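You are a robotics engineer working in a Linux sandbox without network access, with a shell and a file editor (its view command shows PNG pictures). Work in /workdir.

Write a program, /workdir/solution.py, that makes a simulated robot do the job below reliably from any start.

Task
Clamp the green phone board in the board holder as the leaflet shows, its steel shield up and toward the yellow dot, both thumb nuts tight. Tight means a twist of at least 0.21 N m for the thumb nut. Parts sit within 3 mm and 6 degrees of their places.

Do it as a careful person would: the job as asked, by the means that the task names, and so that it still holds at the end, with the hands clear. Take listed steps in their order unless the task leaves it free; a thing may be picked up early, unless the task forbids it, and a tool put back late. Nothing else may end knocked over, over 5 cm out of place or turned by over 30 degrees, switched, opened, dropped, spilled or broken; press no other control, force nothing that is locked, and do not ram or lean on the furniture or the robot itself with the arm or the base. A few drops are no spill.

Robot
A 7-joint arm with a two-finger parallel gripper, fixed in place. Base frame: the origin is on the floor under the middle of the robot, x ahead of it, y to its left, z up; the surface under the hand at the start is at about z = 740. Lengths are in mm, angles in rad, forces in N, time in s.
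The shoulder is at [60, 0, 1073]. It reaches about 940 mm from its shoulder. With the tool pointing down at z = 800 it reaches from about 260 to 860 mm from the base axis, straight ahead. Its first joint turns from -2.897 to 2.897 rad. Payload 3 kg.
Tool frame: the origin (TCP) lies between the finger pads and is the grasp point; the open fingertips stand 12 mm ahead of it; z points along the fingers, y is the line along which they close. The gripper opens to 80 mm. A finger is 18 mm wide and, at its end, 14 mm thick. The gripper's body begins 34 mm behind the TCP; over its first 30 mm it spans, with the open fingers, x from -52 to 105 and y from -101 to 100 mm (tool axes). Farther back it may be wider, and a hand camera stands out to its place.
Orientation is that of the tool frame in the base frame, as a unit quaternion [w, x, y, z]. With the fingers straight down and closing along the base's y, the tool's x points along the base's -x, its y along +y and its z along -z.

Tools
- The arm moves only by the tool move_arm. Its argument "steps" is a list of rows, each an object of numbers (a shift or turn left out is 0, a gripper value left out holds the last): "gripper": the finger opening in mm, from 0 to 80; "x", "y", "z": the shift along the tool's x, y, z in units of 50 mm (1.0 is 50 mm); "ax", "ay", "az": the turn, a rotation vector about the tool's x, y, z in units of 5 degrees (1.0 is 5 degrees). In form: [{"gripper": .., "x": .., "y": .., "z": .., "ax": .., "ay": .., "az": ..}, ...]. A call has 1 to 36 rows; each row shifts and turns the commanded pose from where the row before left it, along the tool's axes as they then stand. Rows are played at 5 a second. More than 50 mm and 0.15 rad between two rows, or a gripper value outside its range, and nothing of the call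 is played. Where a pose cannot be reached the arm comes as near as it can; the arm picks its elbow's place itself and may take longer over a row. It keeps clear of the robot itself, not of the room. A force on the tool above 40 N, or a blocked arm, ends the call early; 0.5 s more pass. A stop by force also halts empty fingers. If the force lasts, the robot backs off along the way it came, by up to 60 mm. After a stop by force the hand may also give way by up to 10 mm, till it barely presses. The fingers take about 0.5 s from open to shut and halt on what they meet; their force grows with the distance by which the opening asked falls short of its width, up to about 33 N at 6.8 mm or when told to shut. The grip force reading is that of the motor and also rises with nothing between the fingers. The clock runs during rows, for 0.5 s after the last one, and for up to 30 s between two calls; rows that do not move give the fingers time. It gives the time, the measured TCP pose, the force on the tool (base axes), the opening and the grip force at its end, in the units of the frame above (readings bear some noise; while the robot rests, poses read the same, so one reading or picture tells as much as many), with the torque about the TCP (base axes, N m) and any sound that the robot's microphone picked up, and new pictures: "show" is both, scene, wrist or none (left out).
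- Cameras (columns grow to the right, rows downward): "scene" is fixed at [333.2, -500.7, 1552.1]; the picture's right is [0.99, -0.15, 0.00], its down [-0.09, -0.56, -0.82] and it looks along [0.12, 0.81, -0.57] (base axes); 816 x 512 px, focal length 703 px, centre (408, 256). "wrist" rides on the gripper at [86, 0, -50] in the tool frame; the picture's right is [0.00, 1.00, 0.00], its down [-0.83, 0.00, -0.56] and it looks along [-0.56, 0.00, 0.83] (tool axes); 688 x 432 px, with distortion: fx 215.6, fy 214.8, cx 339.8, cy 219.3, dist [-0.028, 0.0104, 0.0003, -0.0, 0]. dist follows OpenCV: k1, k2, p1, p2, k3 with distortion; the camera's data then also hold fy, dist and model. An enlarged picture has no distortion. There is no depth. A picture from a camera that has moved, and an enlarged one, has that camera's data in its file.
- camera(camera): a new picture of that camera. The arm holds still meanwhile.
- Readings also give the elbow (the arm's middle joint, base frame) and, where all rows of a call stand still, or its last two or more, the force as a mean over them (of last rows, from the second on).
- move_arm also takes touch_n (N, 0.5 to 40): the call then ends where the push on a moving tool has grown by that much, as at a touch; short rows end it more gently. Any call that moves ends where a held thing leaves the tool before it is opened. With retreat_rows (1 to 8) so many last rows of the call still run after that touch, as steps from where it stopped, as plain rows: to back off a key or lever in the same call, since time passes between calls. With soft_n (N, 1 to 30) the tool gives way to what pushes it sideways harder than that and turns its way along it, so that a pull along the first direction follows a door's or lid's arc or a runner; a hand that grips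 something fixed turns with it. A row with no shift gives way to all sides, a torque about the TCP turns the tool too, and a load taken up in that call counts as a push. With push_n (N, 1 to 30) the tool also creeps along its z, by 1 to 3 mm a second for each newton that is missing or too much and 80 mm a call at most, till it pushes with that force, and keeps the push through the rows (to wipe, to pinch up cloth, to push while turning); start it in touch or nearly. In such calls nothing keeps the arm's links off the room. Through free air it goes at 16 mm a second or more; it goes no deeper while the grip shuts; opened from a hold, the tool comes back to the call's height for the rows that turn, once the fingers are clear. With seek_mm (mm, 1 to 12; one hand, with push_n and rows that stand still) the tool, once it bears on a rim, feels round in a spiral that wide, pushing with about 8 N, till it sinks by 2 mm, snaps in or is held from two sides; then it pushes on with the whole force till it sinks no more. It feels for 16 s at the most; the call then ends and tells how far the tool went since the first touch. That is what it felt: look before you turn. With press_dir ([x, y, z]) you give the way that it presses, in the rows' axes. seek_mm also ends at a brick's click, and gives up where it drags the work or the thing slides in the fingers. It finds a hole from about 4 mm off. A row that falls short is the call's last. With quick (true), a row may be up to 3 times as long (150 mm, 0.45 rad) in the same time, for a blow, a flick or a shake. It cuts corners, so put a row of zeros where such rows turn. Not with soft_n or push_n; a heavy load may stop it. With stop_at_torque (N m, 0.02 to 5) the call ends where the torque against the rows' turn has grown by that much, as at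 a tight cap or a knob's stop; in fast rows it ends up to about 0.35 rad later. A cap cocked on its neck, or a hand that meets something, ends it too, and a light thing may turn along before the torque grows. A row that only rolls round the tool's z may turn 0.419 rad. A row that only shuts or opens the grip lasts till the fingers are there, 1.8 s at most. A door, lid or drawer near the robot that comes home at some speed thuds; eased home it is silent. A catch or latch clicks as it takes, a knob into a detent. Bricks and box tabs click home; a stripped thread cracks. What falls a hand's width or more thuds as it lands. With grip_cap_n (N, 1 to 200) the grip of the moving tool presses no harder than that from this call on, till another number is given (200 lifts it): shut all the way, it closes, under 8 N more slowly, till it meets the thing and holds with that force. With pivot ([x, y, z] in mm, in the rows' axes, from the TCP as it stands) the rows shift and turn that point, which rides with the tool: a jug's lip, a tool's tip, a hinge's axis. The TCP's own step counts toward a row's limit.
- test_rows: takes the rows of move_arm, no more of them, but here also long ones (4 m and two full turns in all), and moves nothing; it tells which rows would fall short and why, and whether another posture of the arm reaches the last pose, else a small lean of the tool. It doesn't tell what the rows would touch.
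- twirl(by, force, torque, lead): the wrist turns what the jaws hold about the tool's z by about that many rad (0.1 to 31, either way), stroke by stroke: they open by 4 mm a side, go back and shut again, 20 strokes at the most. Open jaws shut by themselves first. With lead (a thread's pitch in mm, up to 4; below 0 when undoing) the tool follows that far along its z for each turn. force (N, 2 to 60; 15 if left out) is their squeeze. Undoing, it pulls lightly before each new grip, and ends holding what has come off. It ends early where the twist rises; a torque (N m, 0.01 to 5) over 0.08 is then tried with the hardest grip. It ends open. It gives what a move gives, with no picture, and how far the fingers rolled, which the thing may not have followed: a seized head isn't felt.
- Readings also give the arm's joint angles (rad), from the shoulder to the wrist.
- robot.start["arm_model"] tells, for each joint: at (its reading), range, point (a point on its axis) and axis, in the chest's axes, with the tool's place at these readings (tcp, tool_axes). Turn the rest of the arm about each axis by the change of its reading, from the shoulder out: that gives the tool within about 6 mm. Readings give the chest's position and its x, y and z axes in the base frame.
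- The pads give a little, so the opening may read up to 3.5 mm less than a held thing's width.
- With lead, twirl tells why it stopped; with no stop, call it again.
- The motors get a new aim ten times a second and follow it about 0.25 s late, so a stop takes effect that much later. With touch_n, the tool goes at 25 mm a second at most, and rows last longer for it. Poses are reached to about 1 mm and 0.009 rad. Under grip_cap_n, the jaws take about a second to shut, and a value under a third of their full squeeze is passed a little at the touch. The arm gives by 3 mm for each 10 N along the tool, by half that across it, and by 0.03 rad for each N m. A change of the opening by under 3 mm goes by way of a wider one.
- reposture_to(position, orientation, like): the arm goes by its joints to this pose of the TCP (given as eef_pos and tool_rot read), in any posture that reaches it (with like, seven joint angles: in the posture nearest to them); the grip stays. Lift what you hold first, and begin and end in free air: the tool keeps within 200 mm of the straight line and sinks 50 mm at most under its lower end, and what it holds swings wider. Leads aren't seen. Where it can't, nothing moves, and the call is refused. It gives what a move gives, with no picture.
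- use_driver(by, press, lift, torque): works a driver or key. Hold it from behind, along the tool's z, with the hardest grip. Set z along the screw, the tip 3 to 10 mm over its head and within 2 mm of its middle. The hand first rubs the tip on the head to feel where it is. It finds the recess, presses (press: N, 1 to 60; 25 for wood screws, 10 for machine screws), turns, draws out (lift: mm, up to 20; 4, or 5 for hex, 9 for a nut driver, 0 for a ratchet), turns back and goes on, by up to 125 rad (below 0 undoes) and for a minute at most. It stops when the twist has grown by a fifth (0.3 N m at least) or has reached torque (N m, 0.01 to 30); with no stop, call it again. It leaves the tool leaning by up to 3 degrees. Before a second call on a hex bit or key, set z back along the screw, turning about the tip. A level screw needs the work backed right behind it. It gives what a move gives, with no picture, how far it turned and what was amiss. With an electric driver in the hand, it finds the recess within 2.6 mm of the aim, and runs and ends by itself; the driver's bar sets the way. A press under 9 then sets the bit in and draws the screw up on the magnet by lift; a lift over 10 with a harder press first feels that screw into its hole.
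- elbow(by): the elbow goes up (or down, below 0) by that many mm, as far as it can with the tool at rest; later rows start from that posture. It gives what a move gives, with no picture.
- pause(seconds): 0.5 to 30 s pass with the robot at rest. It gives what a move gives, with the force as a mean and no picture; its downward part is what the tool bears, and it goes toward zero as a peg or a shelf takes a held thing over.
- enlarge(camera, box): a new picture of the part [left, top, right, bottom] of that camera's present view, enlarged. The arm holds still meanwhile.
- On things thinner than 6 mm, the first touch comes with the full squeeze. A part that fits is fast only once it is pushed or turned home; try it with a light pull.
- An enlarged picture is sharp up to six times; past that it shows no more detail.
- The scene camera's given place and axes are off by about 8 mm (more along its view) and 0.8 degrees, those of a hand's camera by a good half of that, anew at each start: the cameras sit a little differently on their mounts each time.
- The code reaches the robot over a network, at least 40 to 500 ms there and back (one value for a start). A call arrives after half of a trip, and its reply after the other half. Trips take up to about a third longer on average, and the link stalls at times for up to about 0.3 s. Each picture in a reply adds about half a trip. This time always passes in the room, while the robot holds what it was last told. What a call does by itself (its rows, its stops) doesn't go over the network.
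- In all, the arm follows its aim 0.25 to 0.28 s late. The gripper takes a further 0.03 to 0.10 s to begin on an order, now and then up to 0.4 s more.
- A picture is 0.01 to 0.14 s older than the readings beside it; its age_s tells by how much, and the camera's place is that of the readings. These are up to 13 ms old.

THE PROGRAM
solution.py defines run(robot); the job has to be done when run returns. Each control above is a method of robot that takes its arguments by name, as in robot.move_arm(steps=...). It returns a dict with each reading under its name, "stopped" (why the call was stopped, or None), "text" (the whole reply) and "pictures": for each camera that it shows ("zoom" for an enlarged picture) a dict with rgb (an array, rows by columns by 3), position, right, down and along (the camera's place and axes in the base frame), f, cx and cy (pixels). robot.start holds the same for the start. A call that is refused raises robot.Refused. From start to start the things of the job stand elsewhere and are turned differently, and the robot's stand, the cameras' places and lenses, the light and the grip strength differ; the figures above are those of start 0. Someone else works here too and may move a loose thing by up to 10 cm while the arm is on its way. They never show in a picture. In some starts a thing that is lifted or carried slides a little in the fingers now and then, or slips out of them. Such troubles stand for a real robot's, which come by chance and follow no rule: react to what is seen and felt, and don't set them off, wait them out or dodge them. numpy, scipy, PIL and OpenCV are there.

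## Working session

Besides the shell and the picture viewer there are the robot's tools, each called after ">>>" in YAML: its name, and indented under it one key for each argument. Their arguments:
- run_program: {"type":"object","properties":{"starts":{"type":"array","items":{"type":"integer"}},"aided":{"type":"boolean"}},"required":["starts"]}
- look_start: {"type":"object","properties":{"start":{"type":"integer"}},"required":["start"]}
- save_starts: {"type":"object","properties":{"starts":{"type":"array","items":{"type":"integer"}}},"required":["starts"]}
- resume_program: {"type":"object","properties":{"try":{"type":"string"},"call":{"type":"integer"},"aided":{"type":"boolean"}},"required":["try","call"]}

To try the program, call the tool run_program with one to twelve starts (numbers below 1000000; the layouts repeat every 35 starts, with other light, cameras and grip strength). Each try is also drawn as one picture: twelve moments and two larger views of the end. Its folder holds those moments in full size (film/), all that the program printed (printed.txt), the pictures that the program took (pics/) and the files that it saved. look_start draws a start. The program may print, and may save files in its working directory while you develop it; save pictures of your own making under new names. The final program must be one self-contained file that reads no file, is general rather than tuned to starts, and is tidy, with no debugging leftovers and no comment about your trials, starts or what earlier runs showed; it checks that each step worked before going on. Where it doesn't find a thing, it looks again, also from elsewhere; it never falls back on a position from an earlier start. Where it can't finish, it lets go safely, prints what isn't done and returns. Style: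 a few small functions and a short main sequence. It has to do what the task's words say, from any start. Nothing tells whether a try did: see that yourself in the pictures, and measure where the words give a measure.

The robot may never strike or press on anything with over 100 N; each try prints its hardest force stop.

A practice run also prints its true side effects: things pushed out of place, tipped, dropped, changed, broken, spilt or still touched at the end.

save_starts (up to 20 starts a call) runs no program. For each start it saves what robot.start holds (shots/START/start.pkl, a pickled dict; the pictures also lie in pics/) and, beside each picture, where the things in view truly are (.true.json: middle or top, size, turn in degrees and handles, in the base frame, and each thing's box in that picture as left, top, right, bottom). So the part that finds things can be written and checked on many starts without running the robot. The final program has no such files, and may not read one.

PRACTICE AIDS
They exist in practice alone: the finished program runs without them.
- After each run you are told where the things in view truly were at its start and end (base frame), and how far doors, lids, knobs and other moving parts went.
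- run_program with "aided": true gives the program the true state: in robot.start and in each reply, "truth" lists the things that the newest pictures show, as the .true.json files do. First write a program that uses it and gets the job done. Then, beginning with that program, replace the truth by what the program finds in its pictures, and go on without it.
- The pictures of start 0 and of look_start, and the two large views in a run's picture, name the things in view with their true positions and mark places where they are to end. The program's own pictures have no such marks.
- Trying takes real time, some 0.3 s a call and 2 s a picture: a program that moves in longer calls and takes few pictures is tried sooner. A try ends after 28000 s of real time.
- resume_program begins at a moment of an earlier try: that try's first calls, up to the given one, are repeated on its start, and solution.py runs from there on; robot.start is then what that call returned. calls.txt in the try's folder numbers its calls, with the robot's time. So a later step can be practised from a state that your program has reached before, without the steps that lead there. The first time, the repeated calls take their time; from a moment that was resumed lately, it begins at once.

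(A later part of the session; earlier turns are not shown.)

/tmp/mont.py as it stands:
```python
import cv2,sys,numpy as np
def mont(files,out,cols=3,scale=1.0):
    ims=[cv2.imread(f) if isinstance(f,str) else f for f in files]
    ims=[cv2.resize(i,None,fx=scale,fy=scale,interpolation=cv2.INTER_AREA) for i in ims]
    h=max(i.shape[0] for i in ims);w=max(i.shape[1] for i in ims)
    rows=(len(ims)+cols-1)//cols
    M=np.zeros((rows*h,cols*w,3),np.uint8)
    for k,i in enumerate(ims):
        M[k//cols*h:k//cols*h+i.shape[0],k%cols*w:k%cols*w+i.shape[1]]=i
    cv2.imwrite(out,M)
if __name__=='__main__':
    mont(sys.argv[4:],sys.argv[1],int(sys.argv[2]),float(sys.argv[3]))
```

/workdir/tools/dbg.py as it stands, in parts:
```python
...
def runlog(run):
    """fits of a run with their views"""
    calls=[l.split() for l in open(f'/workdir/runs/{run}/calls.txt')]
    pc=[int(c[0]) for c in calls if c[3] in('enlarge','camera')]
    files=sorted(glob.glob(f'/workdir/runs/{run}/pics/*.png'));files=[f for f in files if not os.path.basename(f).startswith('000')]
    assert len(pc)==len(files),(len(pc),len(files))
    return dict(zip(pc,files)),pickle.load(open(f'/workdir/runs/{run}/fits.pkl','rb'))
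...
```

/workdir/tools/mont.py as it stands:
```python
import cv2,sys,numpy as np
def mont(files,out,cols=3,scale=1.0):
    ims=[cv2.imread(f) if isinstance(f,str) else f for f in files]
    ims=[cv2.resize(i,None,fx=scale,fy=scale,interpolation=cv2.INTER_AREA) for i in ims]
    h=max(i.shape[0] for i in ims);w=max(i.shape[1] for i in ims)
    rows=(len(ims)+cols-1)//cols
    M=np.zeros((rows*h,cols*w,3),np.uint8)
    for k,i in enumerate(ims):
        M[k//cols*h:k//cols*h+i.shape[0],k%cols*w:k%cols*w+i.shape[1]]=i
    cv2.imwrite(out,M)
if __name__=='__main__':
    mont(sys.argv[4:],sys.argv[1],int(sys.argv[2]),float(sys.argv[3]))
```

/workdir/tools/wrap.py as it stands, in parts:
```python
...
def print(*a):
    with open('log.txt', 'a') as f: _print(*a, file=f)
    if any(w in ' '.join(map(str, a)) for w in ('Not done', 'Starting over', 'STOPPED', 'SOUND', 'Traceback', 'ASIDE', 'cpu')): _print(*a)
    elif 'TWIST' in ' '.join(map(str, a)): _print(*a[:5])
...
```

```bash
cd /workdir && cat src/g_plan.py src/h_hand.py src/i_nut.py
```

```text
# ---------------------------------------------------------------- choosing grasps and places

PITCHES = (0, 0.15, -0.15, 0.23, 0.3, -0.3, 0.38, 0.46, 0.54, 0.62)
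TWISTS = (0.25, -0.25, 0.5, -0.5, 0.75, -0.75)
DETOUR = 60     # the cost of putting a part down on the way, to take it anew


class Grasp(NamedTuple):
    part: Part
    in_hand: np.ndarray
    width: float
    opening: float
    twist: float        # by how much the closing fingers turn the part

    def hand_at(self, T):
        return T @ inv(self.in_hand)

    def hand_for(self, thing):
        return self.hand_at(thing.T @ flat(yaw=self.twist))


def grasps(thing):
    """All ways to take a thing that keep the hand above the table, as (cost, grasp), the plainest first."""
    part, found = thing.shape, []
    for (heading, width, places), pitch, bite, spare in itertools.product(part.grips, PITCHES, part.bites, (12, 5)):
        slope = np.arcsin((thing.T @ flat(yaw=heading))[2, 1])
        twists = TWISTS if part is BAR and width < 30 else ()
        ways = [(place, skew, 0) for place in places for skew in np.linspace(0, slope, 1 + int(abs(slope) / 0.04))]
        for place, skew, twist in ways + [(0, 0, twist) for twist in twists]:
            uneven, opening = width * np.sin(abs(skew)), round((width + 19 * np.sin(abs(twist))) / np.cos(twist) + spare)
            height = 12 * np.cos(pitch) + 9 * np.sin(abs(pitch)) - bite - uneven / 2
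            T = thing.T @ flat(z=part.top, yaw=heading) @ pose(turn=(-skew, 0, 0)) @ hand_pose((place, 0, height), 0, pitch)
            lift = max(0, TABLE_Z + 0.1 - apply(T, hand_shape(opening)[1].skin)[:, 2].min())
            if bite - lift > 0.7 * min(part.bites) and bite - lift + uneven < 18:
                cost = 25 * abs(pitch) + 0.2 * abs(place) + 60 * abs(skew) + 2 * (part.bites[0] - bite + lift) + 0.5 * (12 - spare)
                found.append((cost + 40 * abs(twist) ** 0.5, Grasp(part, inv(raised(T, lift)) @ thing.T, width, opening, twist)))
    return sorted(found, key=lambda option: option[0])


def crowding(things, T, opening):
    """The cost of bringing the hand down to a pose: it grows as the room shrinks, and is endless where it cannot be done."""
    hand = Thing(hand_shape(opening)[1], T)
    if not (reachable(T) and reachable(raised(T, 60))) or apply(T, hand.shape.skin)[:, 2].min() < TABLE_Z - 2:
        return np.inf
    room = min(gap(hand, thing) for thing in things)
    return np.inf if room < 0.4 else 0.4 * max(0, 5 - room) ** 2 + 0.3 * abs(wrist_turn(T))


def best_place(things, grasp, places):
    """Of places given as (cost, pose), the one where the held part is best put: (cost, pose)."""
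    options = [(cost + crowding(things, grasp.hand_at(T), round(grasp.width + 6)), T) for cost, T in places]
    return min(options, key=lambda option: option[0], default=(np.inf, None))


def open_seats(bench, part):
    return [(0, T @ flat(yaw=k * np.pi / 3)) for T in bench.free_seats(part) for k in range(6 if part is NUT else 1)]


def spare_places(bench, part):
    """Where a part can wait for a better grasp: the board's stand, and bare spots of the table in easy reach."""
    top, middle = bench.top, apply(bench.base, (0, -120, 0))
    bare = top.share(top.masks["table"], 2 * [part.size.max() + 60], 0)[::12, ::12] > 0.98
    spots = sorted(top.points[::12, ::12][bare], key=lambda point: np.linalg.norm(point - middle))[:4]
    yaw = yaw_of(bench.free_seats(part)[0])
    places = [(10 + 3 * abs(turn), flat(*spot[:2], TABLE_Z, yaw + turn)) for spot in spots for turn in (0, 0.75, -0.75, 1.5, -1.5, np.pi)]
    if part is BOARD and bench.stand:
        places += [(0, bench.stand.T @ flat(z=12, yaw=turn)) for turn in (0, np.pi)]
    return places


def best_grasp(bench, thing):
    """The grasp that suits both the thing's place and a seat, or else its place alone: (cost, grasp)."""
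    others, best = bench.things(but=thing), (np.inf, None)
    for cost, grasp in grasps(thing):
        if cost < best[0]:
            cost += crowding(others, grasp.hand_for(thing), grasp.opening)
        if cost < best[0]:
            cost += min(DETOUR, best_place(others, grasp, open_seats(bench, thing.shape))[0])
        if cost < best[0]:
            best = cost, grasp
    return best


# ---------------------------------------------------------------- handling parts

def inspect(bench, thing):
    """The thing's pose from a close look, with the hand above it."""
    part, view = thing.shape, bench.arm.look(around(thing, 12))
    lying = tilt_of(thing.T) < 0.03 and abs(thing.T[2, 3] - TABLE_Z) < 1.5
    start = flat(*thing.T[:2, 3], TABLE_Z, yaw_of(thing.T)) if lying else thing.T
    found = fit(part, start, [view], LYING if lying else (3, 3, 3, 0.06, 0.06, 0.06), (6, 3, 1.5, 0.8), bench.things(but=thing))
    if not convincing(found):
        raise Trouble(f"the {part.name} is not seen where it should be")
    return Thing(part, found.T)


def approach(bench, part):
    """Brings the hand above the loose part of a kind that is easiest to take: (thing, grasp)."""
    arm = bench.arm
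    bench.survey(part)
    thing = min((thing for thing in bench.loose if thing.shape is part), key=lambda thing: best_grasp(bench, thing)[0])
    bench.loose = [other for other in bench.loose if other is not thing]
    for _ in range(3):
        grasp = best_grasp(bench, thing)[1]
        if grasp is None:
            raise Trouble(f"the hand cannot get at the {part.name}")
        above = raised(grasp.hand_for(thing), 55)
        if apart(arm.T, above) < 15 and np.linalg.norm(turn_of(inv(arm.T) @ above)) < 0.2:
            break
        bench.travel(above)
        thing = inspect(bench, thing)
    return thing, grasp


def check_hold(arm, grasp):
    """Sees how the part really sits between the pads."""
    part, T = grasp.part, arm.T @ grasp.in_hand
    view = arm.look(around(Thing(part, T), 15))
    to_part = abs(grasp.in_hand[:3, :3].T)
    spread = np.r_[to_part @ (4, 1, 4), to_part @ (0.05, 0.1, 0.05)]
    for shifts, leans in (((0,), (0,)), ((-7, 0, 7), (-0.2, 0, 0.2))):
        starts = [arm.T @ pose((x, 0, z), (0, lean, 0)) @ grasp.in_hand for x in shifts for z in shifts for lean in leans]
        found = max((fit(part, T, [view], spread, (6, 3, 1.5, 0.8)) for T in starts), key=merit)
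        if convincing(found):
            return grasp._replace(in_hand=inv(arm.T) @ found.T)
    raise Trouble(f"the {part.name} has shifted in the fingers")


def pick(arm, thing, grasp):
    goal = grasp.hand_for(thing)
    arm.grip(grasp.opening)
    arm.settle(raised(goal, 22))
    if arm.feel(goal, 4) > 2.5:
        raise Trouble(f"the fingers met something beside the {thing.shape.name}")
    if apart(arm.T, goal) > 1:
        arm.move(goal)
    arm.grip(0)
    grasp = grasp._replace(in_hand=inv(arm.T) @ goal @ grasp.in_hand)
    if not grasp.width - 6 < arm.opening < grasp.width + 2.5 or arm.feel(raised(arm.T, 25), 14) > 5:
        raise Trouble(f"the {thing.shape.name} did not come along")
    return check_hold(arm, grasp)


def feed(arm, goal, slack):
    """Lowers the hand to a pose, giving way sideways where the part rubs; tells whether it got within slack of it."""
    for force in (5, 8, 11, 11):
        if arm.feel(raised(goal, -1.5), force) < slack + 1.5:
            return True
        goal = flat(*np.clip(0.15 * np.array(arm.reply["force"][:2]), -1, 1)) @ goal
    return False


def release(arm, grasp):
    arm.grip(round(grasp.width + 6))
    arm.move(raised(arm.T, 40))


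def put_aside(bench, grasp):
    """Sets the held part down where it can be taken anew."""
    place = best_place(bench.things(), grasp, spare_places(bench, grasp.part))
    if place[0] == np.inf:
        raise Trouble(f"there is no room to put the {grasp.part.name} down")
    bench.travel(grasp.hand_at(raised(place[1], 25)))
    grasp = check_hold(bench.arm, grasp)
    bench.arm.feel(grasp.hand_at(raised(place[1], -8)), 2.5)
    release(bench.arm, grasp)


def put_in(bench, grasp):
    """Lines the held part up over a free seat and feeds it down. Returns it as then seen, or None if it was put aside."""
    arm, part = bench.arm, grasp.part
    for _ in range(4):
        cost, seat = best_place(bench.things(), grasp, open_seats(bench, part))
        if cost == np.inf:
            break
        over = raised(seat, BASE_Z + part.entry + 2 - seat[2, 3])
        bench.travel(grasp.hand_at(raised(over, 14)))
        grasp = check_hold(arm, grasp)
        if best_place(bench.things(), grasp, [(0, seat)])[0] < np.inf:
            arm.settle(grasp.hand_at(over))
            if feed(arm, grasp.hand_at(seat), 9.5 if part is NUT else 1):
                thing = Thing(part, arm.T @ grasp.in_hand)
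                release(arm, grasp)
                return inspect(bench, thing)
    put_aside(bench, grasp)
    return None


def install(bench, part):
    """Puts one more part of a kind into the holder, starting over where a step goes wrong."""
    for _ in range(8):
        try:
            thing, grasp = approach(bench, part)
            if not bench.in_seat(thing):
                thing = put_in(bench, pick(bench.arm, thing, grasp))
            if thing and bench.in_seat(thing):
                bench.seated.append(thing)
                return thing
        except Trouble as trouble:
            print("Starting over:", trouble)
            let_go(bench.arm)
    raise Trouble(f"a {part.name} is not in its place")


def let_go(arm):
    """Lowers whatever the fingers may hold till it rests, opens them and lifts the hand."""
    if arm.opening > 5 and arm.reply["finger_force"] > 10:
        arm.feel(raised(arm.T, TABLE_Z + 12 - arm.T[2, 3]), 2.5)
        arm.grip(min(80, arm.opening + 10))
    arm.play(rows_along(path(arm.T, raised(arm.T, max(0, CLEAR_Z - arm.T[2, 3])), 20)))


# ---------------------------------------------------------------- tightening

TWIST_AIM, TWIST_LEAST = 0.31, 0.24     # N m; both above the 0.21 asked for


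def hand_at_nut(seat, height, turn=0.0):
    """The hand round a nut that stands so high over its seat, the wrist so far from the middle of its range."""
    return hand_pose(apply(seat, (0, 0, height + 17)), bearing(seat[:3, 3]) + np.pi / 4 + turn)


def nut_height(bench, seat, guess):
    """How high a nut still stands over its seat, by a close look from above."""
    bench.travel(hand_at_nut(seat, guess + 30))
    view, others = bench.arm.look(around(Thing(NUT, raised(seat, guess)), 12)), [Thing(BASE, bench.base)]
    starts = [seat @ flat(z=guess, yaw=turn) for turn in NUT.lookalikes]
    found = max((fit(NUT, T, [view], (0.3, 0.3, 3, 0.01, 0.01, 0.1), (5, 2.5, 1.2, 0.8), others) for T in starts), key=merit)
    if not convincing(found):
        raise Trouble("a thumb nut is not seen on its stud")
    return found.T[2, 3] - seat[2, 3]


def final_twist(arm):
    """Turns the nut on in small steps with the hardest grip; returns the highest twist measured."""
    arm.grip(0)
    highest = 0.0
    for _ in range(22):
        twists = []
        while len(twists) < 4 and sum(twists) >= 0.18 * len(twists):
            arm.play([{"az": 0.0 if twists else 1.0}])
            twists.append(arm.reply["ft_torque"][2])
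        highest = max(highest, np.mean(twists))
        if highest > TWIST_AIM:
            break
    return highest


def tighten(bench, nut):
    """Runs a nut down its stud and twists it tight."""
    arm, seat = bench.arm, min(bench.seats[NUT], key=lambda T: apart(T, nut.T))
    height, snug, twist = nut.T[2, 3] - seat[2, 3], False, 0.0
    for _ in range(12):
        arm.grip(42)
        height = nut_height(bench, seat, height)
        if twist > TWIST_LEAST and height < 1.5:
            return
        if snug:
            arm.settle(hand_at_nut(seat, height, 0.9))
            snug, twist = False, final_twist(arm)
        else:
            arm.settle(hand_at_nut(seat, height))
            stopped = arm.note(arm.robot.twirl(by=14, force=15, torque=0.2, lead=1))
            height = max(0, height - arm.reply["fingers rolled"] / (2 * np.pi))
            snug = bool(stopped) or height == 0
    raise Trouble("a thumb nut is not tight")


def check_board(bench):
    """A last look, from above: the board has to be where it was put."""
    board = next(thing for thing in bench.seated if thing.shape is BOARD)
    bench.travel(hand_pose(apply(board.T, (0, 0, 80)), yaw_of(bench.base) + np.pi / 2))
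    if not bench.in_seat(inspect(bench, board)):
        raise Trouble("the phone board has left its place")


def run(robot):
    arm = Arm(robot)
    try:
        bench = Bench(arm)
        for part in (BLOCK, BLOCK, BOARD, BAR, BAR):
            install(bench, part)
        for _ in range(2):
            tighten(bench, install(bench, NUT))
        check_board(bench)
        bench.travel(lookout(bench.base))
    except (Trouble, robot.Refused) as trouble:
        let_go(arm)
        print("Not done:", trouble)
```

```bash
cd /workdir && cat tools/dbg.py tools/wrap.py tools/build.sh tools/exp.sh tools/lg.sh tools/plan_stats.py; ls runs shots | head -80
```

```text
import sys,glob,pickle,json,time,os
sys.path[:0]=['/workdir/tools']
from mont import mont
_src=''.join(open(f).read() for f in sorted(glob.glob('/workdir/src/*.py')))
exec(compile(_src,'lib','exec'))
np.set_printoptions(precision=2,suppress=True,linewidth=200)
def p6(T): return np.r_[T[:3,3],np.degrees(Rotation.from_matrix(T[:3,:3]).as_euler('ZYX'))]
def draw(view,things,others=(),s=1):
    im=cv2.resize(view.picture['rgb'][...,::-1].copy(),None,fx=s,fy=s,interpolation=cv2.INTER_CUBIC)
    for shape,T in things:
        k=visible_edges(view,shape,T,others) if shape.edges is not None else None
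        pts=shape.edges[k,0] if k is not None else shape.skin
        for u in view.project(apply(T,pts)):
            if abs(u).max()<5000: cv2.circle(im,(int((u[0]*s-.5)*16),int((u[1]*s-.5)*16)),14,(0,0,255),-1,cv2.LINE_AA,4)
    return im
def loadpic(path):
    j=json.load(open(path.replace('.png','.json')));j={k:(np.array(v) if isinstance(v,list) else v) for k,v in j.items()}
    j['rgb']=cv2.imread(path)[...,::-1].copy();return j
def runlog(run):
    """fits of a run with their views"""
    calls=[l.split() for l in open(f'/workdir/runs/{run}/calls.txt')]
    pc=[int(c[0]) for c in calls if c[3] in('enlarge','camera')]
    files=sorted(glob.glob(f'/workdir/runs/{run}/pics/*.png'));files=[f for f in files if not os.path.basename(f).startswith('000')]
    assert len(pc)==len(files),(len(pc),len(files))
    return dict(zip(pc,files)),pickle.load(open(f'/workdir/runs/{run}/fits.pkl','rb'))
SH={'base':BASE,'stand':STAND,**{p.name:p for p in (BLOCK,BOARD,BAR,NUT)}}
def showfit(run,call,s=1):
    files,log=runlog(run);es=[e for e in log if e['call']==call]
    if not es: return cv2.imread(files[call])
    e=max(es,key=lambda e:e['r'][1]+e['r'][2])
    v=View(loadpic(files[call]),e['r'][3],e['opening'])
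    im=draw(v,[(SH[e['name']],e['r'][0])],s=s)
    cv2.putText(im,f"{run} {call} {e['name']} {e['r'][1]:.2f}/{e['r'][2]:.2f}",(5,20),0,0.6,(0,255,255),2)
    return im


# ======== development wrapper
import pickle, time, traceback
np.set_printoptions(precision=2, suppress=True, linewidth=220)
def p6(T): return np.r_[T[:3, 3], np.degrees(Rotation.from_matrix(T[:3, :3]).as_euler('ZYX'))]
_S = dict(arm=None, calls=0, log=[], bench=None)
_print = print
def print(*a):
    with open('log.txt', 'a') as f: _print(*a, file=f)
    if any(w in ' '.join(map(str, a)) for w in ('Not done', 'Starting over', 'STOPPED', 'SOUND', 'Traceback', 'ASIDE', 'cpu')): _print(*a)
    elif 'TWIST' in ' '.join(map(str, a)): _print(*a[:5])
def say(*a): print(f"[{_S['calls']:3d} {_S['arm'].reply['time'] if _S['arm'] else 0:6.1f}]", *a)
def _wrap(owner, name, after=None, before=None):
    old = owner[name] if isinstance(owner, dict) else getattr(owner, name)
    def new(*a, **k):
        if before: before(*a, **k)
        r = old(*a, **k)
        if after: after(r, *a, **k)
        return r
    if isinstance(owner, dict): owner[name] = new
    else: setattr(owner, name, new)
_g = globals()
def rel(T): return p6(inv(_S['bench'].base) @ T) if _S['bench'] else p6(T)
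_wrap(Arm, '__init__', lambda r, arm, robot: _S.update(arm=arm))
_wrap(Bench, '__init__', lambda r, b, arm: (_S.update(bench=b), say('base', p6(b.base), 'mount', p6(arm.mount), 'leaflet', rel(b.leaflet.T))))
_wrap(Bench, 'survey', lambda r, b, w: say('survey', w.name, [(t.shape.name[-5:], *rel(t.T)[:4].round().astype(int).tolist()) for t in b.loose], 'stand', b.stand and rel(b.stand.T)[:4]))
def _look(v, arm, points=None):
    _S['last'] = v
    v.call = _S['calls']
_wrap(Arm, 'look', _look)
def _fit(r, shape, T, views, spread, reaches, others=(), mount_spread=None):
    _S['fit'] = r
    _S['log'].append(dict(name=getattr(shape, 'name', 'base' if shape is BASE else 'stand'), T=T, call=views[-1].call, spread=spread, reaches=reaches, r=tuple(r), opening=views[-1].opening))
_wrap(_g, 'fit', _fit)
def q(): return f"q={_S['fit'].outline:.2f}/{_S['fit'].circles:.2f}"
_wrap(_g, 'inspect', lambda r, b, t: say(' inspect', rel(r.T), 'moved', p6(inv(t.T) @ r.T), q()))
_wrap(_g, 'check_hold', lambda r, arm, g: say(' hold', p6(inv(r.in_hand)), 'change', p6(inv(g.in_hand) @ r.in_hand), q(), 'w', arm.opening))
_wrap(_g, 'best_grasp', lambda r, b, t: say(' grasp', t.shape.name, round(r[0], 1), r[1] and (p6(inv(r[1].in_hand)), r[1].opening)))
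_wrap(Arm, 'feel', lambda r, arm, T, f, **k: say('  feel', f, 'off', (arm.T - T)[:3, 3], 'F', arm.reply['force'], arm.reply['ft_torque'], arm.reply['stopped']))
_wrap(Arm, 'settle', lambda r, arm, T: say('  settle off', (arm.T - T)[:3, 3], np.degrees(turn_of(arm.T @ inv(T)))))
_wrap(_g, 'install', lambda r, b, p: say('SEATED', p.name, rel(r.T), q()))
_wrap(_g, 'nut_height', lambda r, b, s, g: say(' nut height', round(r, 2), 'guess', round(g, 2), q()))
_wrap(_g, 'final_twist', lambda r, arm: say('TWIST', round(r, 3), 'ff', arm.reply['finger_force'], _S.pop('tw', None)))
_wrap(_g, 'put_aside', before=lambda b, g: say(' ASIDE'))
_wrap(_g, 'let_go', before=lambda arm: say(' LET GO', q(), rel(_S['fit'].T), arm.opening, arm.reply['finger_force']))
class _Robot:
    def __init__(self, robot): self._r = robot
    def __getattr__(self, n):
        a = getattr(self._r, n)
        if n in ('start', 'Refused'): return a
        def call(**k):
            _S['calls'] += 1
            r = a(**k)
            if n == 'twirl': say(' twirl', r['fingers rolled'], r['strokes'], r['stopped'])
            elif r.get('stopped') and ('touch_n' not in k or 'as much as was asked' not in r['stopped']): say('  STOPPED', n, r['stopped'])
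            if n == 'move_arm' and list(k['steps'][0]) == ['az']: _S['tw'] = _S.get('tw', '') + (f" |{r['gripper_width']}" if k['steps'][0]['az'] else '') + f" {r['ft_torque'][2]}"
            for line in r.get('text', '').split('\n'):
                if any(w in line for w in ('sound', 'thud', 'crack', 'click', 'heard')): say('  SOUND', line)
            return r
        return call
_run = run
def run(robot):
    t0 = time.process_time()
    try: _run(_Robot(robot))
    except Exception: print(traceback.format_exc())
    say('cpu', round(time.process_time() - t0))
    pickle.dump(_S['log'], open('fits.pkl', 'wb'))
#!/bin/sh
cd /workdir; cat src/*.py > solution.py; [ "$1" = dev ] && cat tools/wrap.py >> solution.py; python -c "import solution" && wc -l solution.py; rm -rf __pycache__
#!/bin/sh
cd /workdir; cat src/*.py tools/wrap.py $1 > solution.py; python -c "import solution"; rm -rf __pycache__
#!/bin/sh
# lg.sh run from to
awk -v a=$2 -v b=$3 '{ if (match($0,/^\[ *[0-9]+/)) { n=substr($0,2,RLENGTH-1)+0 } if (n>=a && n<=b) print }' /workdir/runs/$1/log.txt | uniq | sed -e 's/stopped in row \([0-9]*\): the force on the tool changed by.*/touch \1/' -e 's/  */ /g' -e 's/array//g' -e 's/\. / /g' | cut -c1-${4:-200}
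exec(open('/workdir/tools/dbg.py').read())
from multiprocessing import Pool
kinds={'jaw block':BLOCK,'clamp bar':BAR,'thumb nut':NUT}
def layouts():
    out=[]
    for s in range(20):
        st=pickle.load(open(f'/workdir/shots/{s}/start.pkl','rb'))
        m=TopMap(View(st['pictures']['scene']),SHOULDER,950,750,4)
        B=facing_robot(m.rectangles(m.masks['grey'],m.masks['table'],(222,80),1,36)[0][1]);B[2,3]=752
        th={}
        for f in glob.glob(f'/workdir/shots/{s}/pics/*.true.json'):
            for t in json.load(open(f))['things']: th[(t['name'],tuple(t['centre']))]=t
        out.append((B,[(t['name'],t['centre'],t['yaw']) for t in th.values() if t['name'] in kinds]))
    return out
if not os.path.exists('/workdir/tools/layouts.pkl'): pickle.dump(layouts(),open('/workdir/tools/layouts.pkl','wb'))
L=pickle.load(open('/workdir/tools/layouts.pkl','rb'))
def bench_for(B,part,leaf=(180,0)):
    b=Bench.__new__(Bench);b.base=B;b.loose=[];b.stand=Thing(STAND,B@flat(0,-150,-12));b.leaflet=Thing(LEAFLET,B@flat(0,leaf[0],-12,leaf[1])@pose(turn=(-.42,0,0)))
    ends=[B,B@flat(yaw=np.pi)]
    b.seats={BLOCK:[e@flat(70) for e in ends],BOARD:[B@flat(z=12.1)],BAR:[e@flat(70,0,13.7) for e in ends],NUT:[e@flat(72,0,21.7) for e in ends]}
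    b.seated=[]
    for p in b.seats:
        if p is part:break
        b.seated+=[Thing(p,T) for T in b.seats[p]]
    return b
def one(k):
    rng=np.random.default_rng(k);B=L[k%20][0];part=[BLOCK,BAR,BAR,NUT][k//20%4]
    b=bench_for(B,part,(rng.uniform(170,192),rng.uniform(-.1,.22)))
    while True:
        T=B@flat(rng.uniform(-230,300),rng.uniform(-50,126),-12,rng.uniform(0,6.28))
        if min(gap(Thing(part,T),t) for t in b.things())>0.5 and np.hypot(*(T[:2,3]-SHOULDER[:2]))<885:break
    th=Thing(part,T);b.loose=[th];t0=time.time();c,g=best_grasp(b,th)
    return part.name,c,np.hypot(*(T[:2,3]-SHOULDER[:2])),p6(inv(B)@T)[[0,1,3]],time.time()-t0,g and p6(inv(g.in_hand))
if __name__=='__main__':
    with Pool(os.cpu_count()) as P:R=P.map(one,range(int(sys.argv[1])))
    for n in kinds:
        r=[x for x in R if x[0]==n];print(n,len(r),'inf',sum(x[1]==np.inf for x in r),'detour',sum(60<x[1]<np.inf for x in r),'tmax',max(x[4] for x in r))
    for x in sorted(R,key=lambda x:x[2]):
        if x[1]==np.inf:print(x[0],round(x[2]),x[3])
runs:
001_start0
003_start0
004_start0
005_start0
006_start1
006_start10
006_start13
006_start16
006_start18
006_start19
006_start5
006_start7
007_start0
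007_start1
007_start10
007_start16
008_start0
008_start1
008_start10
008_start16
009_start1
010_start1
011_start11
011_start12
011_start13
011_start18
011_start2
011_start3
011_start4
011_start5
011_start6
011_start7
011_start8
011_start9
012_start11
012_start12
012_start13
012_start18
012_start2
012_start3
012_start4
012_start5
012_start6
012_start7
012_start8
012_start9
013_start1

shots:
0
1
10
11
12
13
14
15
16
17
18
19
2
3
4
5
6
7
8
9
```

View /workdir/start0/pics/000_scene.png

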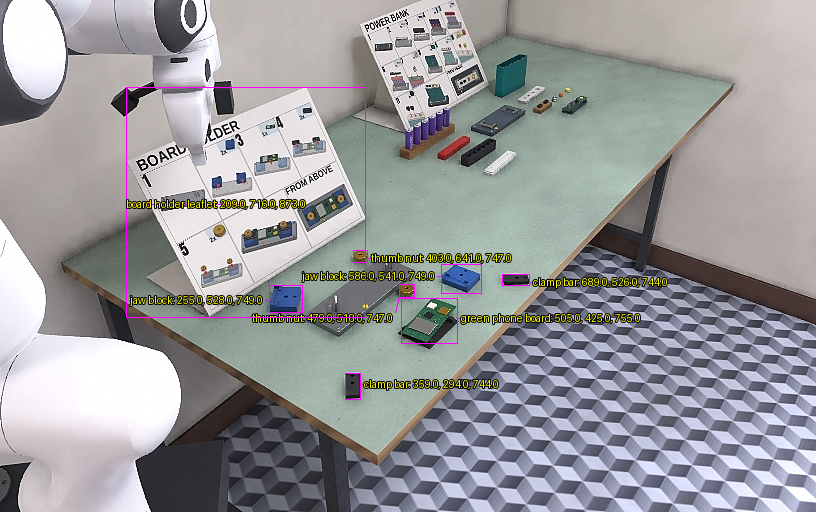

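```bash
cd /workdir && ls runs/012_start7 runs/012_start7/film; for s in 2 3 4 5 6 7 8 9 11 12 13 18; do echo == $s; grep -E "Starting|Not done|ASIDE|STOPPED|SOUND|cpu" runs/012_start$s/log.txt | cut -c1-150 | head -14; done
```

```text
runs/012_start7:
calls.txt
film
film.png
fits.pkl
log.txt
pics
printed.txt
solution.py

runs/012_start7/film:
00_0s.png
01_22s.png
02_57s.png
03_82s.png
04_105s.png
05_132s.png
06_217s.png
07_272s.png
08_362s.png
09_513s.png
10_672s.png
11_820s.png
== 2
Starting over: the arm did not get to its pose (None)
Starting over: the hand cannot get at the clamp bar
Starting over: the hand cannot get at the clamp bar
Starting over: the hand cannot get at the clamp bar
Starting over: the hand cannot get at the clamp bar
Starting over: the hand cannot get at the clamp bar
Starting over: the hand cannot get at the clamp bar
Starting over: the hand cannot get at the clamp bar
Not done: a clamp bar is not in its place
[242  495.6] cpu 237
== 3
[ 70   90.5]   STOPPED move_arm stopped in row 14: the held thing left the tool; the commanded pose is now the measured one
Starting over: the arm did not get to its pose (stopped in row 14: the held thing left the tool; the commanded pose is now the measured one)
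[113  161.2]  ASIDE
Starting over: the jaw block has shifted in the fingers
Starting over: the hand cannot get at the jaw block
Starting over: the hand cannot get at the jaw block
Starting over: the hand cannot get at the jaw block
Starting over: the hand cannot get at the jaw block
Starting over: the hand cannot get at the jaw block
Not done: a jaw block is not in its place
[208  308.3] cpu 102
== 4
[290  816.9] cpu 49
== 5
[372  772.0] cpu 45
== 6
Starting over: the clamp bar is not seen where it should be
Starting over: the clamp bar is not seen where it should be
Starting over: the hand cannot get at the clamp bar
Starting over: the hand cannot get at the clamp bar
Starting over: the hand cannot get at the clamp bar
Starting over: the hand cannot get at the clamp bar
Starting over: the hand cannot get at the clamp bar
Starting over: the hand cannot get at the clamp bar
Starting over: the hand cannot get at the clamp bar
Starting over: the hand cannot get at the clamp bar
Starting over: the hand cannot get at the clamp bar
Starting over: the hand cannot get at the clamp bar
Not done: a clamp bar is not in its place
[241  673.7] cpu 431
== 7
Starting over: the phone board did not come along
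[110  225.9]  ASIDE
Starting over: there is no room to put the phone board down
[144  327.8]  ASIDE
Starting over: there is no room to put the phone board down
[181  433.6]  ASIDE
Starting over: there is no room to put the phone board down
Starting over: the phone board did not come along
Starting over: no loose phone board is to be seen
Starting over: no loose phone board is to be seen
Starting over: no loose phone board is to be seen
Not done: a phone board is not in its place
[322  819.5] cpu 463
== 8
[150  225.1]  ASIDE
[347  767.7] cpu 58
== 9
Starting over: the clamp bar is not seen where it should be
[159  237.7]   STOPPED move_arm stopped in row 7: the held thing left the tool; the commanded pose is now the measured one
Starting over: the clamp bar has shifted in the fingers
[183  287.8]   STOPPED move_arm stopped in row 1: the force on the tool passed its limit at 40 N (the readings are from after the stop); the commanded
[339  790.2] cpu 51
== 11
[361  764.0] cpu 54
== 12
[330  859.6] cpu 41
== 13
[ 70  112.5]  ASIDE
Starting over: the clamp bar did not come along
[455 1032.0] cpu 56
== 18
Starting over: the hand cannot get at the phone board
Starting over: the hand cannot get at the phone board
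Starting over: the hand cannot get at the phone board
Starting over: the hand cannot get at the phone board
Starting over: the hand cannot get at the phone board
Starting over: the hand cannot get at the phone board
Starting over: the hand cannot get at the phone board
Starting over: the hand cannot get at the phone board
Not done: a phone board is not in its place
[142  234.2] cpu 69
```

```bash
cd /workdir && for r in runs/008_* runs/012_*; do echo == $r; grep -m1 -A4 "survey phone" $r/log.txt | grep -E "survey|inspect" | sed -e 's/  */ /g' | cut -c1-330; done; grep -m1 survey runs/012_start7/log.txt runs/012_start18/log.txt | cut -c1-400; python -c "
import pickle,numpy as np
np.set_printoptions(precision=1,suppress=True,linewidth=200)
for f in ('boards','boards2'):
    d=pickle.load(open(f'tools/{f}.pkl','rb'));print(type(d), d if not isinstance(d,dict) else list(d))
" | head -30
```

```text
== runs/008_start0
== runs/008_start1
== runs/008_start10
== runs/008_start16
== runs/012_start11
[ 89 117.7] survey phone board [('board', -64, -153, -4, 3), ('p bar', -45, 112, -12, 17), ('p bar', -32, -82, -12, -143), ('b nut', -206, -145, -12, 46), ('b nut', -181, -74, -12, 54)] stand [ 0.83 -150.99 -12. -179.98]
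[ 91 127.1] inspect [ -65.49 -152.9 -4.09 2.96 -8.41 0.06] moved [-1.27 -0.01 -0.3 -0.08 -0.08 -0.23] q=0.82/0.77
== runs/012_start12
[ 90 149.3] survey phone board [('board', 8, -161, -1, 12), ('p bar', -185, -71, -12, -167), ('p bar', 265, -172, -12, -160), ('b nut', -94, -159, -12, 60), ('b nut', -13, -67, -12, 56)] stand [ -0.88 -149.31 -12. -179.96]
[ 92 162.2] inspect [ 7.91 -161.49 -0.38 11.99 0.05 0.47] moved [-0.41 -0.37 0.34 -0.03 0.19 -0.54] q=0.87/0.82
== runs/012_start13
[114 175.1] survey phone board [('board', 60, -122, -4, 1), ('p bar', -104, -122, -12, 23), ('p bar', 48, -229, -12, 170), ('b nut', -178, -171, -12, 66), ('b nut', 151, 18, -12, 66)] stand [ -0.74 -150.76 -12. -179.95]
[116 185.0] inspect [ 60.75 -121.6 -3. 0.68 9.07 0.26] moved [ 0.56 -0.05 0.67 -0.04 0.41 -0.27] q=0.81/0.76
== runs/012_start18
[ 77 126.7] survey phone board [('board', 39, -187, -3, -3), ('p bar', 110, -67, -12, 30), ('p bar', -14, 59, -12, 178), ('b nut', -155, -175, -12, 61), ('b nut', -156, -35, -12, 60)] stand [ 5.68 -148.93 -12. -179.97]
== runs/012_start2
[ 86 125.4] survey phone board [('board', -3, -167, 0, -3), ('p bar', 180, -191, -12, -2), ('p bar', 101, -156, -12, 115), ('b nut', 164, -24, -12, 53), ('b nut', -5, -60, -12, 58)] stand [ -5.93 -147.62 -12. -179.96]
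[ 88 134.3] inspect [ -3.71 -167.08 -0.05 -2.92 0. 0.7 ] moved [-0.93 -0.3 -0.02 -0.1 0.28 -0.3 ] q=0.86/0.81
== runs/012_start3
== runs/012_start4
[ 80 131.1] survey phone board [('board', 72, -170, -4, 8), ('p bar', -219, -213, -12, 116), ('p bar', 43, 83, -12, -58), ('b nut', 178, -136, -12, 71), ('b nut', -80, 75, -12, 48)] stand [ -0.83 -148.6 -12. -179.96]
[ 82 143.1] inspect [ 71.95 -169.84 -4.32 7.95 7.49 1.34] moved [-0.16 -0.32 0.08 -0.06 0.25 -0.22] q=0.82/0.77
== runs/012_start5
[ 81 112.6] survey phone board [('board', 72, -128, -5, -10), ('p bar', -142, -121, -12, 110), ('p bar', 179, -161, -12, 60), ('b nut', -234, -77, -12, 51), ('b nut', -152, 4, -12, 61)] stand [ -1.01 -150.53 -12. -179.99]
[ 83 121.7] inspect [ 71.02 -127.8 -4.65 -9.54 7.65 -0.71] moved [-0.81 -0.29 0.21 -0.02 0.4 -0.26] q=0.83/0.78
== runs/012_start6
[ 81 122.9] survey phone board [('board', 22, -124, 0, -19), ('p bar', 141, -85, -12, -31), ('p bar', -138, -110, -12, 12), ('b nut', 255, -26, -12, 54), ('b nut', -178, 25, -12, 46)] stand [ -1.05 -150.85 -12. 179.95]
[ 83 132.9] inspect [ 21.63 -124.59 0.41 -18.72 0.04 0.36] moved [ 0.08 -0.82 0.28 0.02 -0.75 0.11] q=0.83/0.78
== runs/012_start7
[ 83 131.7] survey phone board [('board', 54, -109, -3, 12), ('p bar', 215, 59, -12, -154), ('p bar', -132, -120, -12, -130), ('b nut', -133, -180, -12, 37), ('b nut', 55, 58, -12, 54)] stand [ 5.41 -150.97 -12. -179.95]
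[ 85 145.0] inspect [ 53.28 -109.53 -2.83 11.72 3.05 -13.89] moved [-0.89 -0.47 0.14 0.03 0.11 -0.21] q=0.81/0.76
== runs/012_start8
[ 84 113.9] survey phone board [('board', 66, -162, -4, 7), ('p bar', -226, -69, -12, -56), ('p bar', -137, 30, -12, -54), ('b nut', -151, -136, -12, 62), ('b nut', 12, -59, -12, 65)] stand [ -0.95 -148.82 -12. 180. ]
[ 86 123.3] inspect [ 65.56 -163.14 -3.78 7.43 8.24 1.8 ] moved [-0.22 -0.92 0.18 -0.07 0.46 -0.07] q=0.85/0.80
== runs/012_start9
[ 90 117.2] survey phone board [('board', 10, -146, 0, 6), ('p bar', -94, 91, -12, -31), ('p bar', 165, -194, -12, 179), ('b nut', -132, -197, -12, 54), ('b nut', 88, -74, -12, 42)] stand [ 13.5 -150.73 -12. 179.93]
[ 92 126.7] inspect [ 9.58 -146.7 -0.07 6.31 0.01 0.5 ] moved [-0.51 -0.32 -0.15 -0.06 -0.21 0.05] q=0.86/0.81
runs/012_start7/log.txt:[ 28   38.4] survey jaw block [('block', -146, 43, -12, 144), ('block', 189, -147, -12, -176), ('board', 54, -109, -3, 12), ('p bar', -133, -120, -12, -130), ('p bar', 215, 59, -12, -153), ('b nut', -133, -180, -12, 67), ('b nut', 55, 58, -12, 55)] stand [   5.41 -150.97  -12.   -179.95]
runs/012_start18/log.txt:[ 28   40.5] survey jaw block [('block', 228, 34, -12, -156), ('block', -24, -69, -12, 98), ('board', 39, -187, -3, -3), ('p bar', 110, -67, -12, 30), ('p bar', -14, 59, -12, 178), ('b nut', -156, -175, -12, 60), ('b nut', -156, -35, -12, 60)] stand [   5.68 -148.93  -12.   -179.97]
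<class 'dict'> [1, 5, 7, 10, 13, 16, 18, 19]
<class 'dict'> [1, 5, 7, 10, 13, 16, 19]grep: runs/008_start0/log.txt: No such file or directory
grep: runs/008_start1/log.txt: No such file or directory
grep: runs/008_start10/log.txt: No such file or directory
grep: runs/008_start16/log.txt: No such file or directory
```

```bash
cd /workdir && python - <<'E'
import json,glob
for s in range(20):
    for f in sorted(glob.glob(f'shots/{s}/pics/*scene*.true.json')):
        for t in json.load(open(f))['things']:
            if 'phone' in t['name']: print(s,{k:v for k,v in t.items() if k not in('name','box')})
E
```

```text
0 {'centre': [505.0, 425.0, 755.0], 'size': [110.0, 50.0, 6.0], 'yaw': 51.0, 'tilt': 0, 'foot_top_z': [752.0, 758.0]}
1 {'centre': [362.0, 473.0, 750.0], 'size': [110.0, 50.0, 6.0], 'yaw': -49.0, 'tilt': 7, 'foot_top_z': [740.0, 760.0]}
2 {'centre': [474.0, 407.0, 755.0], 'size': [110.0, 50.0, 6.0], 'yaw': -48.0, 'tilt': 0, 'foot_top_z': [752.0, 758.0]}
3 {'centre': [468.0, 297.0, 755.0], 'size': [110.0, 50.0, 6.0], 'yaw': -38.0, 'tilt': 0, 'foot_top_z': [752.0, 758.0]}
4 {'centre': [455.0, 281.0, 750.0], 'size': [110.0, 50.0, 6.0], 'yaw': -37.0, 'tilt': 7, 'foot_top_z': [740.0, 761.0]}
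5 {'centre': [449.0, 417.0, 750.0], 'size': [110.0, 50.0, 6.0], 'yaw': -55.0, 'tilt': 7, 'foot_top_z': [740.0, 761.0]}
6 {'centre': [557.0, 314.0, 755.0], 'size': [110.0, 50.0, 6.0], 'yaw': -64.0, 'tilt': 0, 'foot_top_z': [752.0, 758.0]}
7 {'centre': [450.0, 444.0, 752.0], 'size': [110.0, 50.0, 6.0], 'yaw': -33.0, 'tilt': 15, 'foot_top_z': [740.0, 764.0]}
8 {'centre': [491.0, 255.0, 751.0], 'size': [110.0, 50.0, 6.0], 'yaw': -38.0, 'tilt': 8, 'foot_top_z': [740.0, 762.0]}
9 {'centre': [427.0, 483.0, 755.0], 'size': [110.0, 50.0, 6.0], 'yaw': -39.0, 'tilt': 0, 'foot_top_z': [752.0, 758.0]}
10 {'centre': [598.0, 302.0, 755.0], 'size': [110.0, 50.0, 6.0], 'yaw': -78.0, 'tilt': 0, 'foot_top_z': [752.0, 758.0]}
11 {'centre': [369.0, 390.0, 751.0], 'size': [110.0, 50.0, 6.0], 'yaw': -42.0, 'tilt': 8, 'foot_top_z': [740.0, 762.0]}
12 {'centre': [274.0, 474.0, 755.0], 'size': [110.0, 50.0, 6.0], 'yaw': -33.0, 'tilt': 0, 'foot_top_z': [752.0, 758.0]}
13 {'centre': [516.0, 430.0, 751.0], 'size': [110.0, 50.0, 6.0], 'yaw': -44.0, 'tilt': 9, 'foot_top_z': [740.0, 763.0]}
14 {'centre': [530.0, 328.0, 755.0], 'size': [110.0, 50.0, 6.0], 'yaw': -40.0, 'tilt': 0, 'foot_top_z': [752.0, 758.0]}
15 {'centre': [144.0, 530.0, 752.0], 'size': [110.0, 50.0, 6.0], 'yaw': -19.0, 'tilt': 9, 'foot_top_z': [740.0, 763.0]}
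16 {'centre': [437.0, 426.0, 755.0], 'size': [110.0, 50.0, 6.0], 'yaw': -20.0, 'tilt': 15, 'foot_top_z': [740.0, 770.0]}
17 {'centre': [385.0, 420.0, 754.0], 'size': [110.0, 50.0, 6.0], 'yaw': -44.0, 'tilt': 9, 'foot_top_z': [743.0, 765.0]}
18 {'centre': [418.0, 363.0, 752.0], 'size': [110.0, 50.0, 6.0], 'yaw': -48.0, 'tilt': 22, 'foot_top_z': [740.0, 764.0]}
19 {'centre': [379.0, 441.0, 754.0], 'size': [110.0, 50.0, 6.0], 'yaw': -76.0, 'tilt': 10, 'foot_top_z': [740.0, 767.0]}
```

```bash
cd /workdir && tools/lg.sh 012_start7 83 240 190 | grep -v survey; sed -n '84,100p' runs/012_start7/calls.txt | cut -c1-220
```

```text
[ 83 131.7] grasp phone board 18.0 (([ -0.3 , -1.65, 9.95, 0 , 0 , -174.54]), 62)
[ 85 145.0] inspect [ 53.28 -109.53 -2.83 11.72 3.05 -13.89] moved [-0.89 -0.47 0.14 0.03 0.11 -0.21] q=0.81/0.76
[ 85 145.0] grasp phone board 18.8 (([ -0.12, -1.16, 8.81, -0 , 0 , -173.07]), 62)
[ 88 151.4] settle off [ 0.07 -0.37 0.1 ] [-0.26 0.2 -0.4 ]
[ 89 153.7] feel 4 off [ 0.27 -0.17 0.2 ] F [-1.3, -0.1, 0.4] [0.0, -0.01, 0.0] touch 6
Starting over: the phone board did not come along
[ 90 155.7] LET GO q=0.81/0.76 [ 53.28 -109.53 -2.83 11.72 3.05 -13.89] 43.0 35.7
[ 91 156.9] feel 2.5 off [0.1 0.1 6.7] F [0.7, -0.5, 0.5] [-0.06, -0.08, -0.02] touch 2
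[101 166.1] grasp phone board 95.3 (([ 6.99, -1.3 , 5.86, -3.92, -12.59, -162.53]), 62)
[103 206.5] inspect [ 51.89 -103.74 -3.99 7.98 -0 -17.94] moved [-0.27 0.01 0.17 0.1 -0.11 -0.9 ] q=0.82/0.77
[103 206.5] grasp phone board 96.7 (([ 7 , -1.32, 5.69, -4.12, -12.53, -161.61]), 62)
[106 220.2] settle off [-0.01 -0.01 -0.04] [0.16 0.06 0.26]
[107 222.3] feel 4 off [ 0.09 -0.61 0.66] F [1.1, 0.0, 0.3] [-0.01, -0.03, -0.03] None
[109 225.9] feel 14 off [ 0.6 0 -0.5] F [-0.3, 0.6, 0.2] [0.0, -0.03, -0.01] None
[110 225.9] hold [ 7.3 -1.7 5.96 -4.48 -11.67 -161.41] change [-0.12 -0.25 0.34 0.19 -0.83 -0.31] q=0.78/0.73 w 46.3
[110 225.9] ASIDE
Starting over: there is no room to put the phone board down
[110 225.9] LET GO q=0.78/0.73 [ 52.09 -103.05 20.79 8.37 -0.79 -18.31] 46.3 35.2
[111 229.0] feel 2.5 off [-0.5 0.1 2.39] F [-0.6, 0.2, 0.5] [0.03, 0.06, 0.02] touch 7
[135 258.3] grasp phone board 96.3 (([ 6.98, -1.71, 7.13, -3.43, -12.73, -164.78]), 62)
[137 307.6] inspect [ 51.77 -103.64 -4 7.99 -0.02 -17.83] moved [-0.29 0.3 -0.41 -0.01 -0.19 -0.53] q=0.83/0.78
[137 307.6] grasp phone board 99.0 (([ 14 , -1.32, 5.7 , -4.1 , -12.53, -161.72]), 62)
[139 320.7] settle off [ 0.26 0.44 -0.01] [ 0.17 0.3 -0.13]
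[140 322.8] feel 4 off [ 0.66 -0.26 0.79] F [0.1, 0.4, 0.1] [0.02, 0.0, 0.02] None
[143 327.8] feel 14 off [-0.8 -0.5 0.4] F [1.0, 0.3, -0.2] [0.01, -0.01, -0.01] None
[144 327.8] hold [ 15.34 -1.67 5.76 -4.66 -12.35 -161.24] change [-1.14 -0.52 -0.34 0.72 -0.18 -0.35] q=0.75/0.70 w 46.1
[144 327.8] ASIDE
Starting over: there is no room to put the phone board down
[144 327.8] LET GO q=0.75/0.70 [ 50.46 -105.25 20.85 8.7 0.03 -18.2 ] 46.1 36.5
[145 330.9] feel 2.5 off [0.2 1.3 1.64] F [0.1, -0.2, 0.2] [0.03, -0.01, -0.01] touch 7
[170 362.8] grasp phone board 95.5 (([ 7 , -1.38, 6.69, -2.25, -8.3 , -164.74]), 62)
[172 410.6] inspect [ 49.94 -104.55 -3.85 8.73 0.03 -18.26] moved [-0.06 -0.1 -0.41 -0.02 -0.19 -0.64] q=0.82/0.77
[172 410.6] grasp phone board 98.6 (([ 14 , -1.31, 5.56, -4.2 , -12.5 , -161.28]), 62)
[177 428.0] settle off [-0.18 0.32 -0.42] [-0.05 -0.01 -0.03]
[178 430.0] feel 4 off [-0.08 -0.48 0.38] F [-0.3, -0.1, 1.8] [-0.03, 0.03, 0.01] None
[180 433.6] feel 14 off [ 0.5 -0.6 -0.2] F [-0.3, -0.4, -0.5] [0.02, -0.01, -0.03] None
[181 433.6] hold [ 14.48 -1.65 5.6 -4.48 -12.11 -160.91] change [-0.45 -0.08 0.14 0.44 -0.06 -0.33] q=0.76/0.71 w 46.0
[181 433.6] ASIDE
Starting over: there is no room to put the phone board down
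[181 433.6] LET GO q=0.76/0.71 [ 49.95 -104.66 20.69 9.14 -0.02 -18.51] 46.0 36.5
[182 436.7] feel 2.5 off [0.1 1.4 1.94] F [1.4, 0.8, 0.3] [-0.01, 0.0, -0.03] touch 7
[192 445.9] grasp phone board 93.5 (([ 6.98, -1.68, 7.08, -2.18, -8.32, -165.29]), 62)
[194 486.3] inspect [ 49.25 -103.56 -4.26 9.01 0.08 -17.83] moved [-0.12 0.04 -0.22 0.05 -0.18 -0.85] q=0.83/0.78
[194 486.3] grasp phone board 96.2 (([ 6.99, -1.24, 5.45, -2.65, -8.18, -161.98]), 62)
[199 503.7] settle off [ 0.35 -0.11 0.31] [-0.28 -0.44 0.05]
[200 505.7] feel 4 off [0.65 0.09 0.01] F [1.4, 0.3, 2.0] [0.08, -0.02, -0.02] None
Starting over: the phone board did not come along
[201 507.1] LET GO q=0.83/0.78 [ 49.25 -103.56 -4.26 9.01 0.08 -17.83] 34.3 35.8
[202 508.4] feel 2.5 off [ 0.5 0.9 13.81] F [-4.1, -2.9, 23.0] [0.51, -0.21, -0.07] touch 2
Starting over: no loose phone board is to be seen
84 145.0 s move_arm
85 145.3 s enlarge
86 148.6 s move_arm
87 150.0 s move_arm
88 151.4 s move_arm
89 153.7 s move_arm
90 155.7 s move_arm
91 156.9 s move_arm
92 158.3 s move_arm
93 159.9 s move_arm
94 164.7 s move_arm
95 166.1 s move_arm
96 166.5 s camera
97 168.5 s enlarge
98 171.1 s enlarge
99 171.7 s enlarge
100 172.3 s enlarge
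```

```bash
cd /workdir && python - <<'E'
exec(open('/workdir/tools/dbg.py').read())
files,log=runlog('012_start7')
print([c for c in files if 80<c<230])
ims=[cv2.imread(files[c]) for c in files if 84<c<112][:6]
f18,_=runlog('012_start18')
print([c for c in f18 if 60<c<80])
ims=ims[:4]+[cv2.imread(f18[c]) for c in f18 if 60<c<80][1:3]
ims=[cv2.resize(i,(688,432)) for i in ims]
cv2.imwrite('view/a.png',np.vstack([np.hstack(ims[:2]),np.hstack(ims[2:4]),np.hstack(ims[4:6])]))
E
```

```text
[81, 82, 83, 85, 96, 97, 98, 99, 100, 101, 103, 110, 116, 117, 118, 119, 120, 123, 124, 125, 126, 129, 130, 131, 132, 133, 134, 135, 137, 144, 150, 151, 152, 153, 154, 157, 158, 159, 160, 161, 164, 165, 166, 167, 168, 169, 170, 172, 181, 187, 188, 189, 190, 191, 192, 194, 207, 208, 209, 210, 211, 212, 213, 216, 217, 218, 219, 220, 221, 222, 225, 226, 227, 228, 229]
[62, 64, 69, 72, 73, 74, 75, 76, 77]
```

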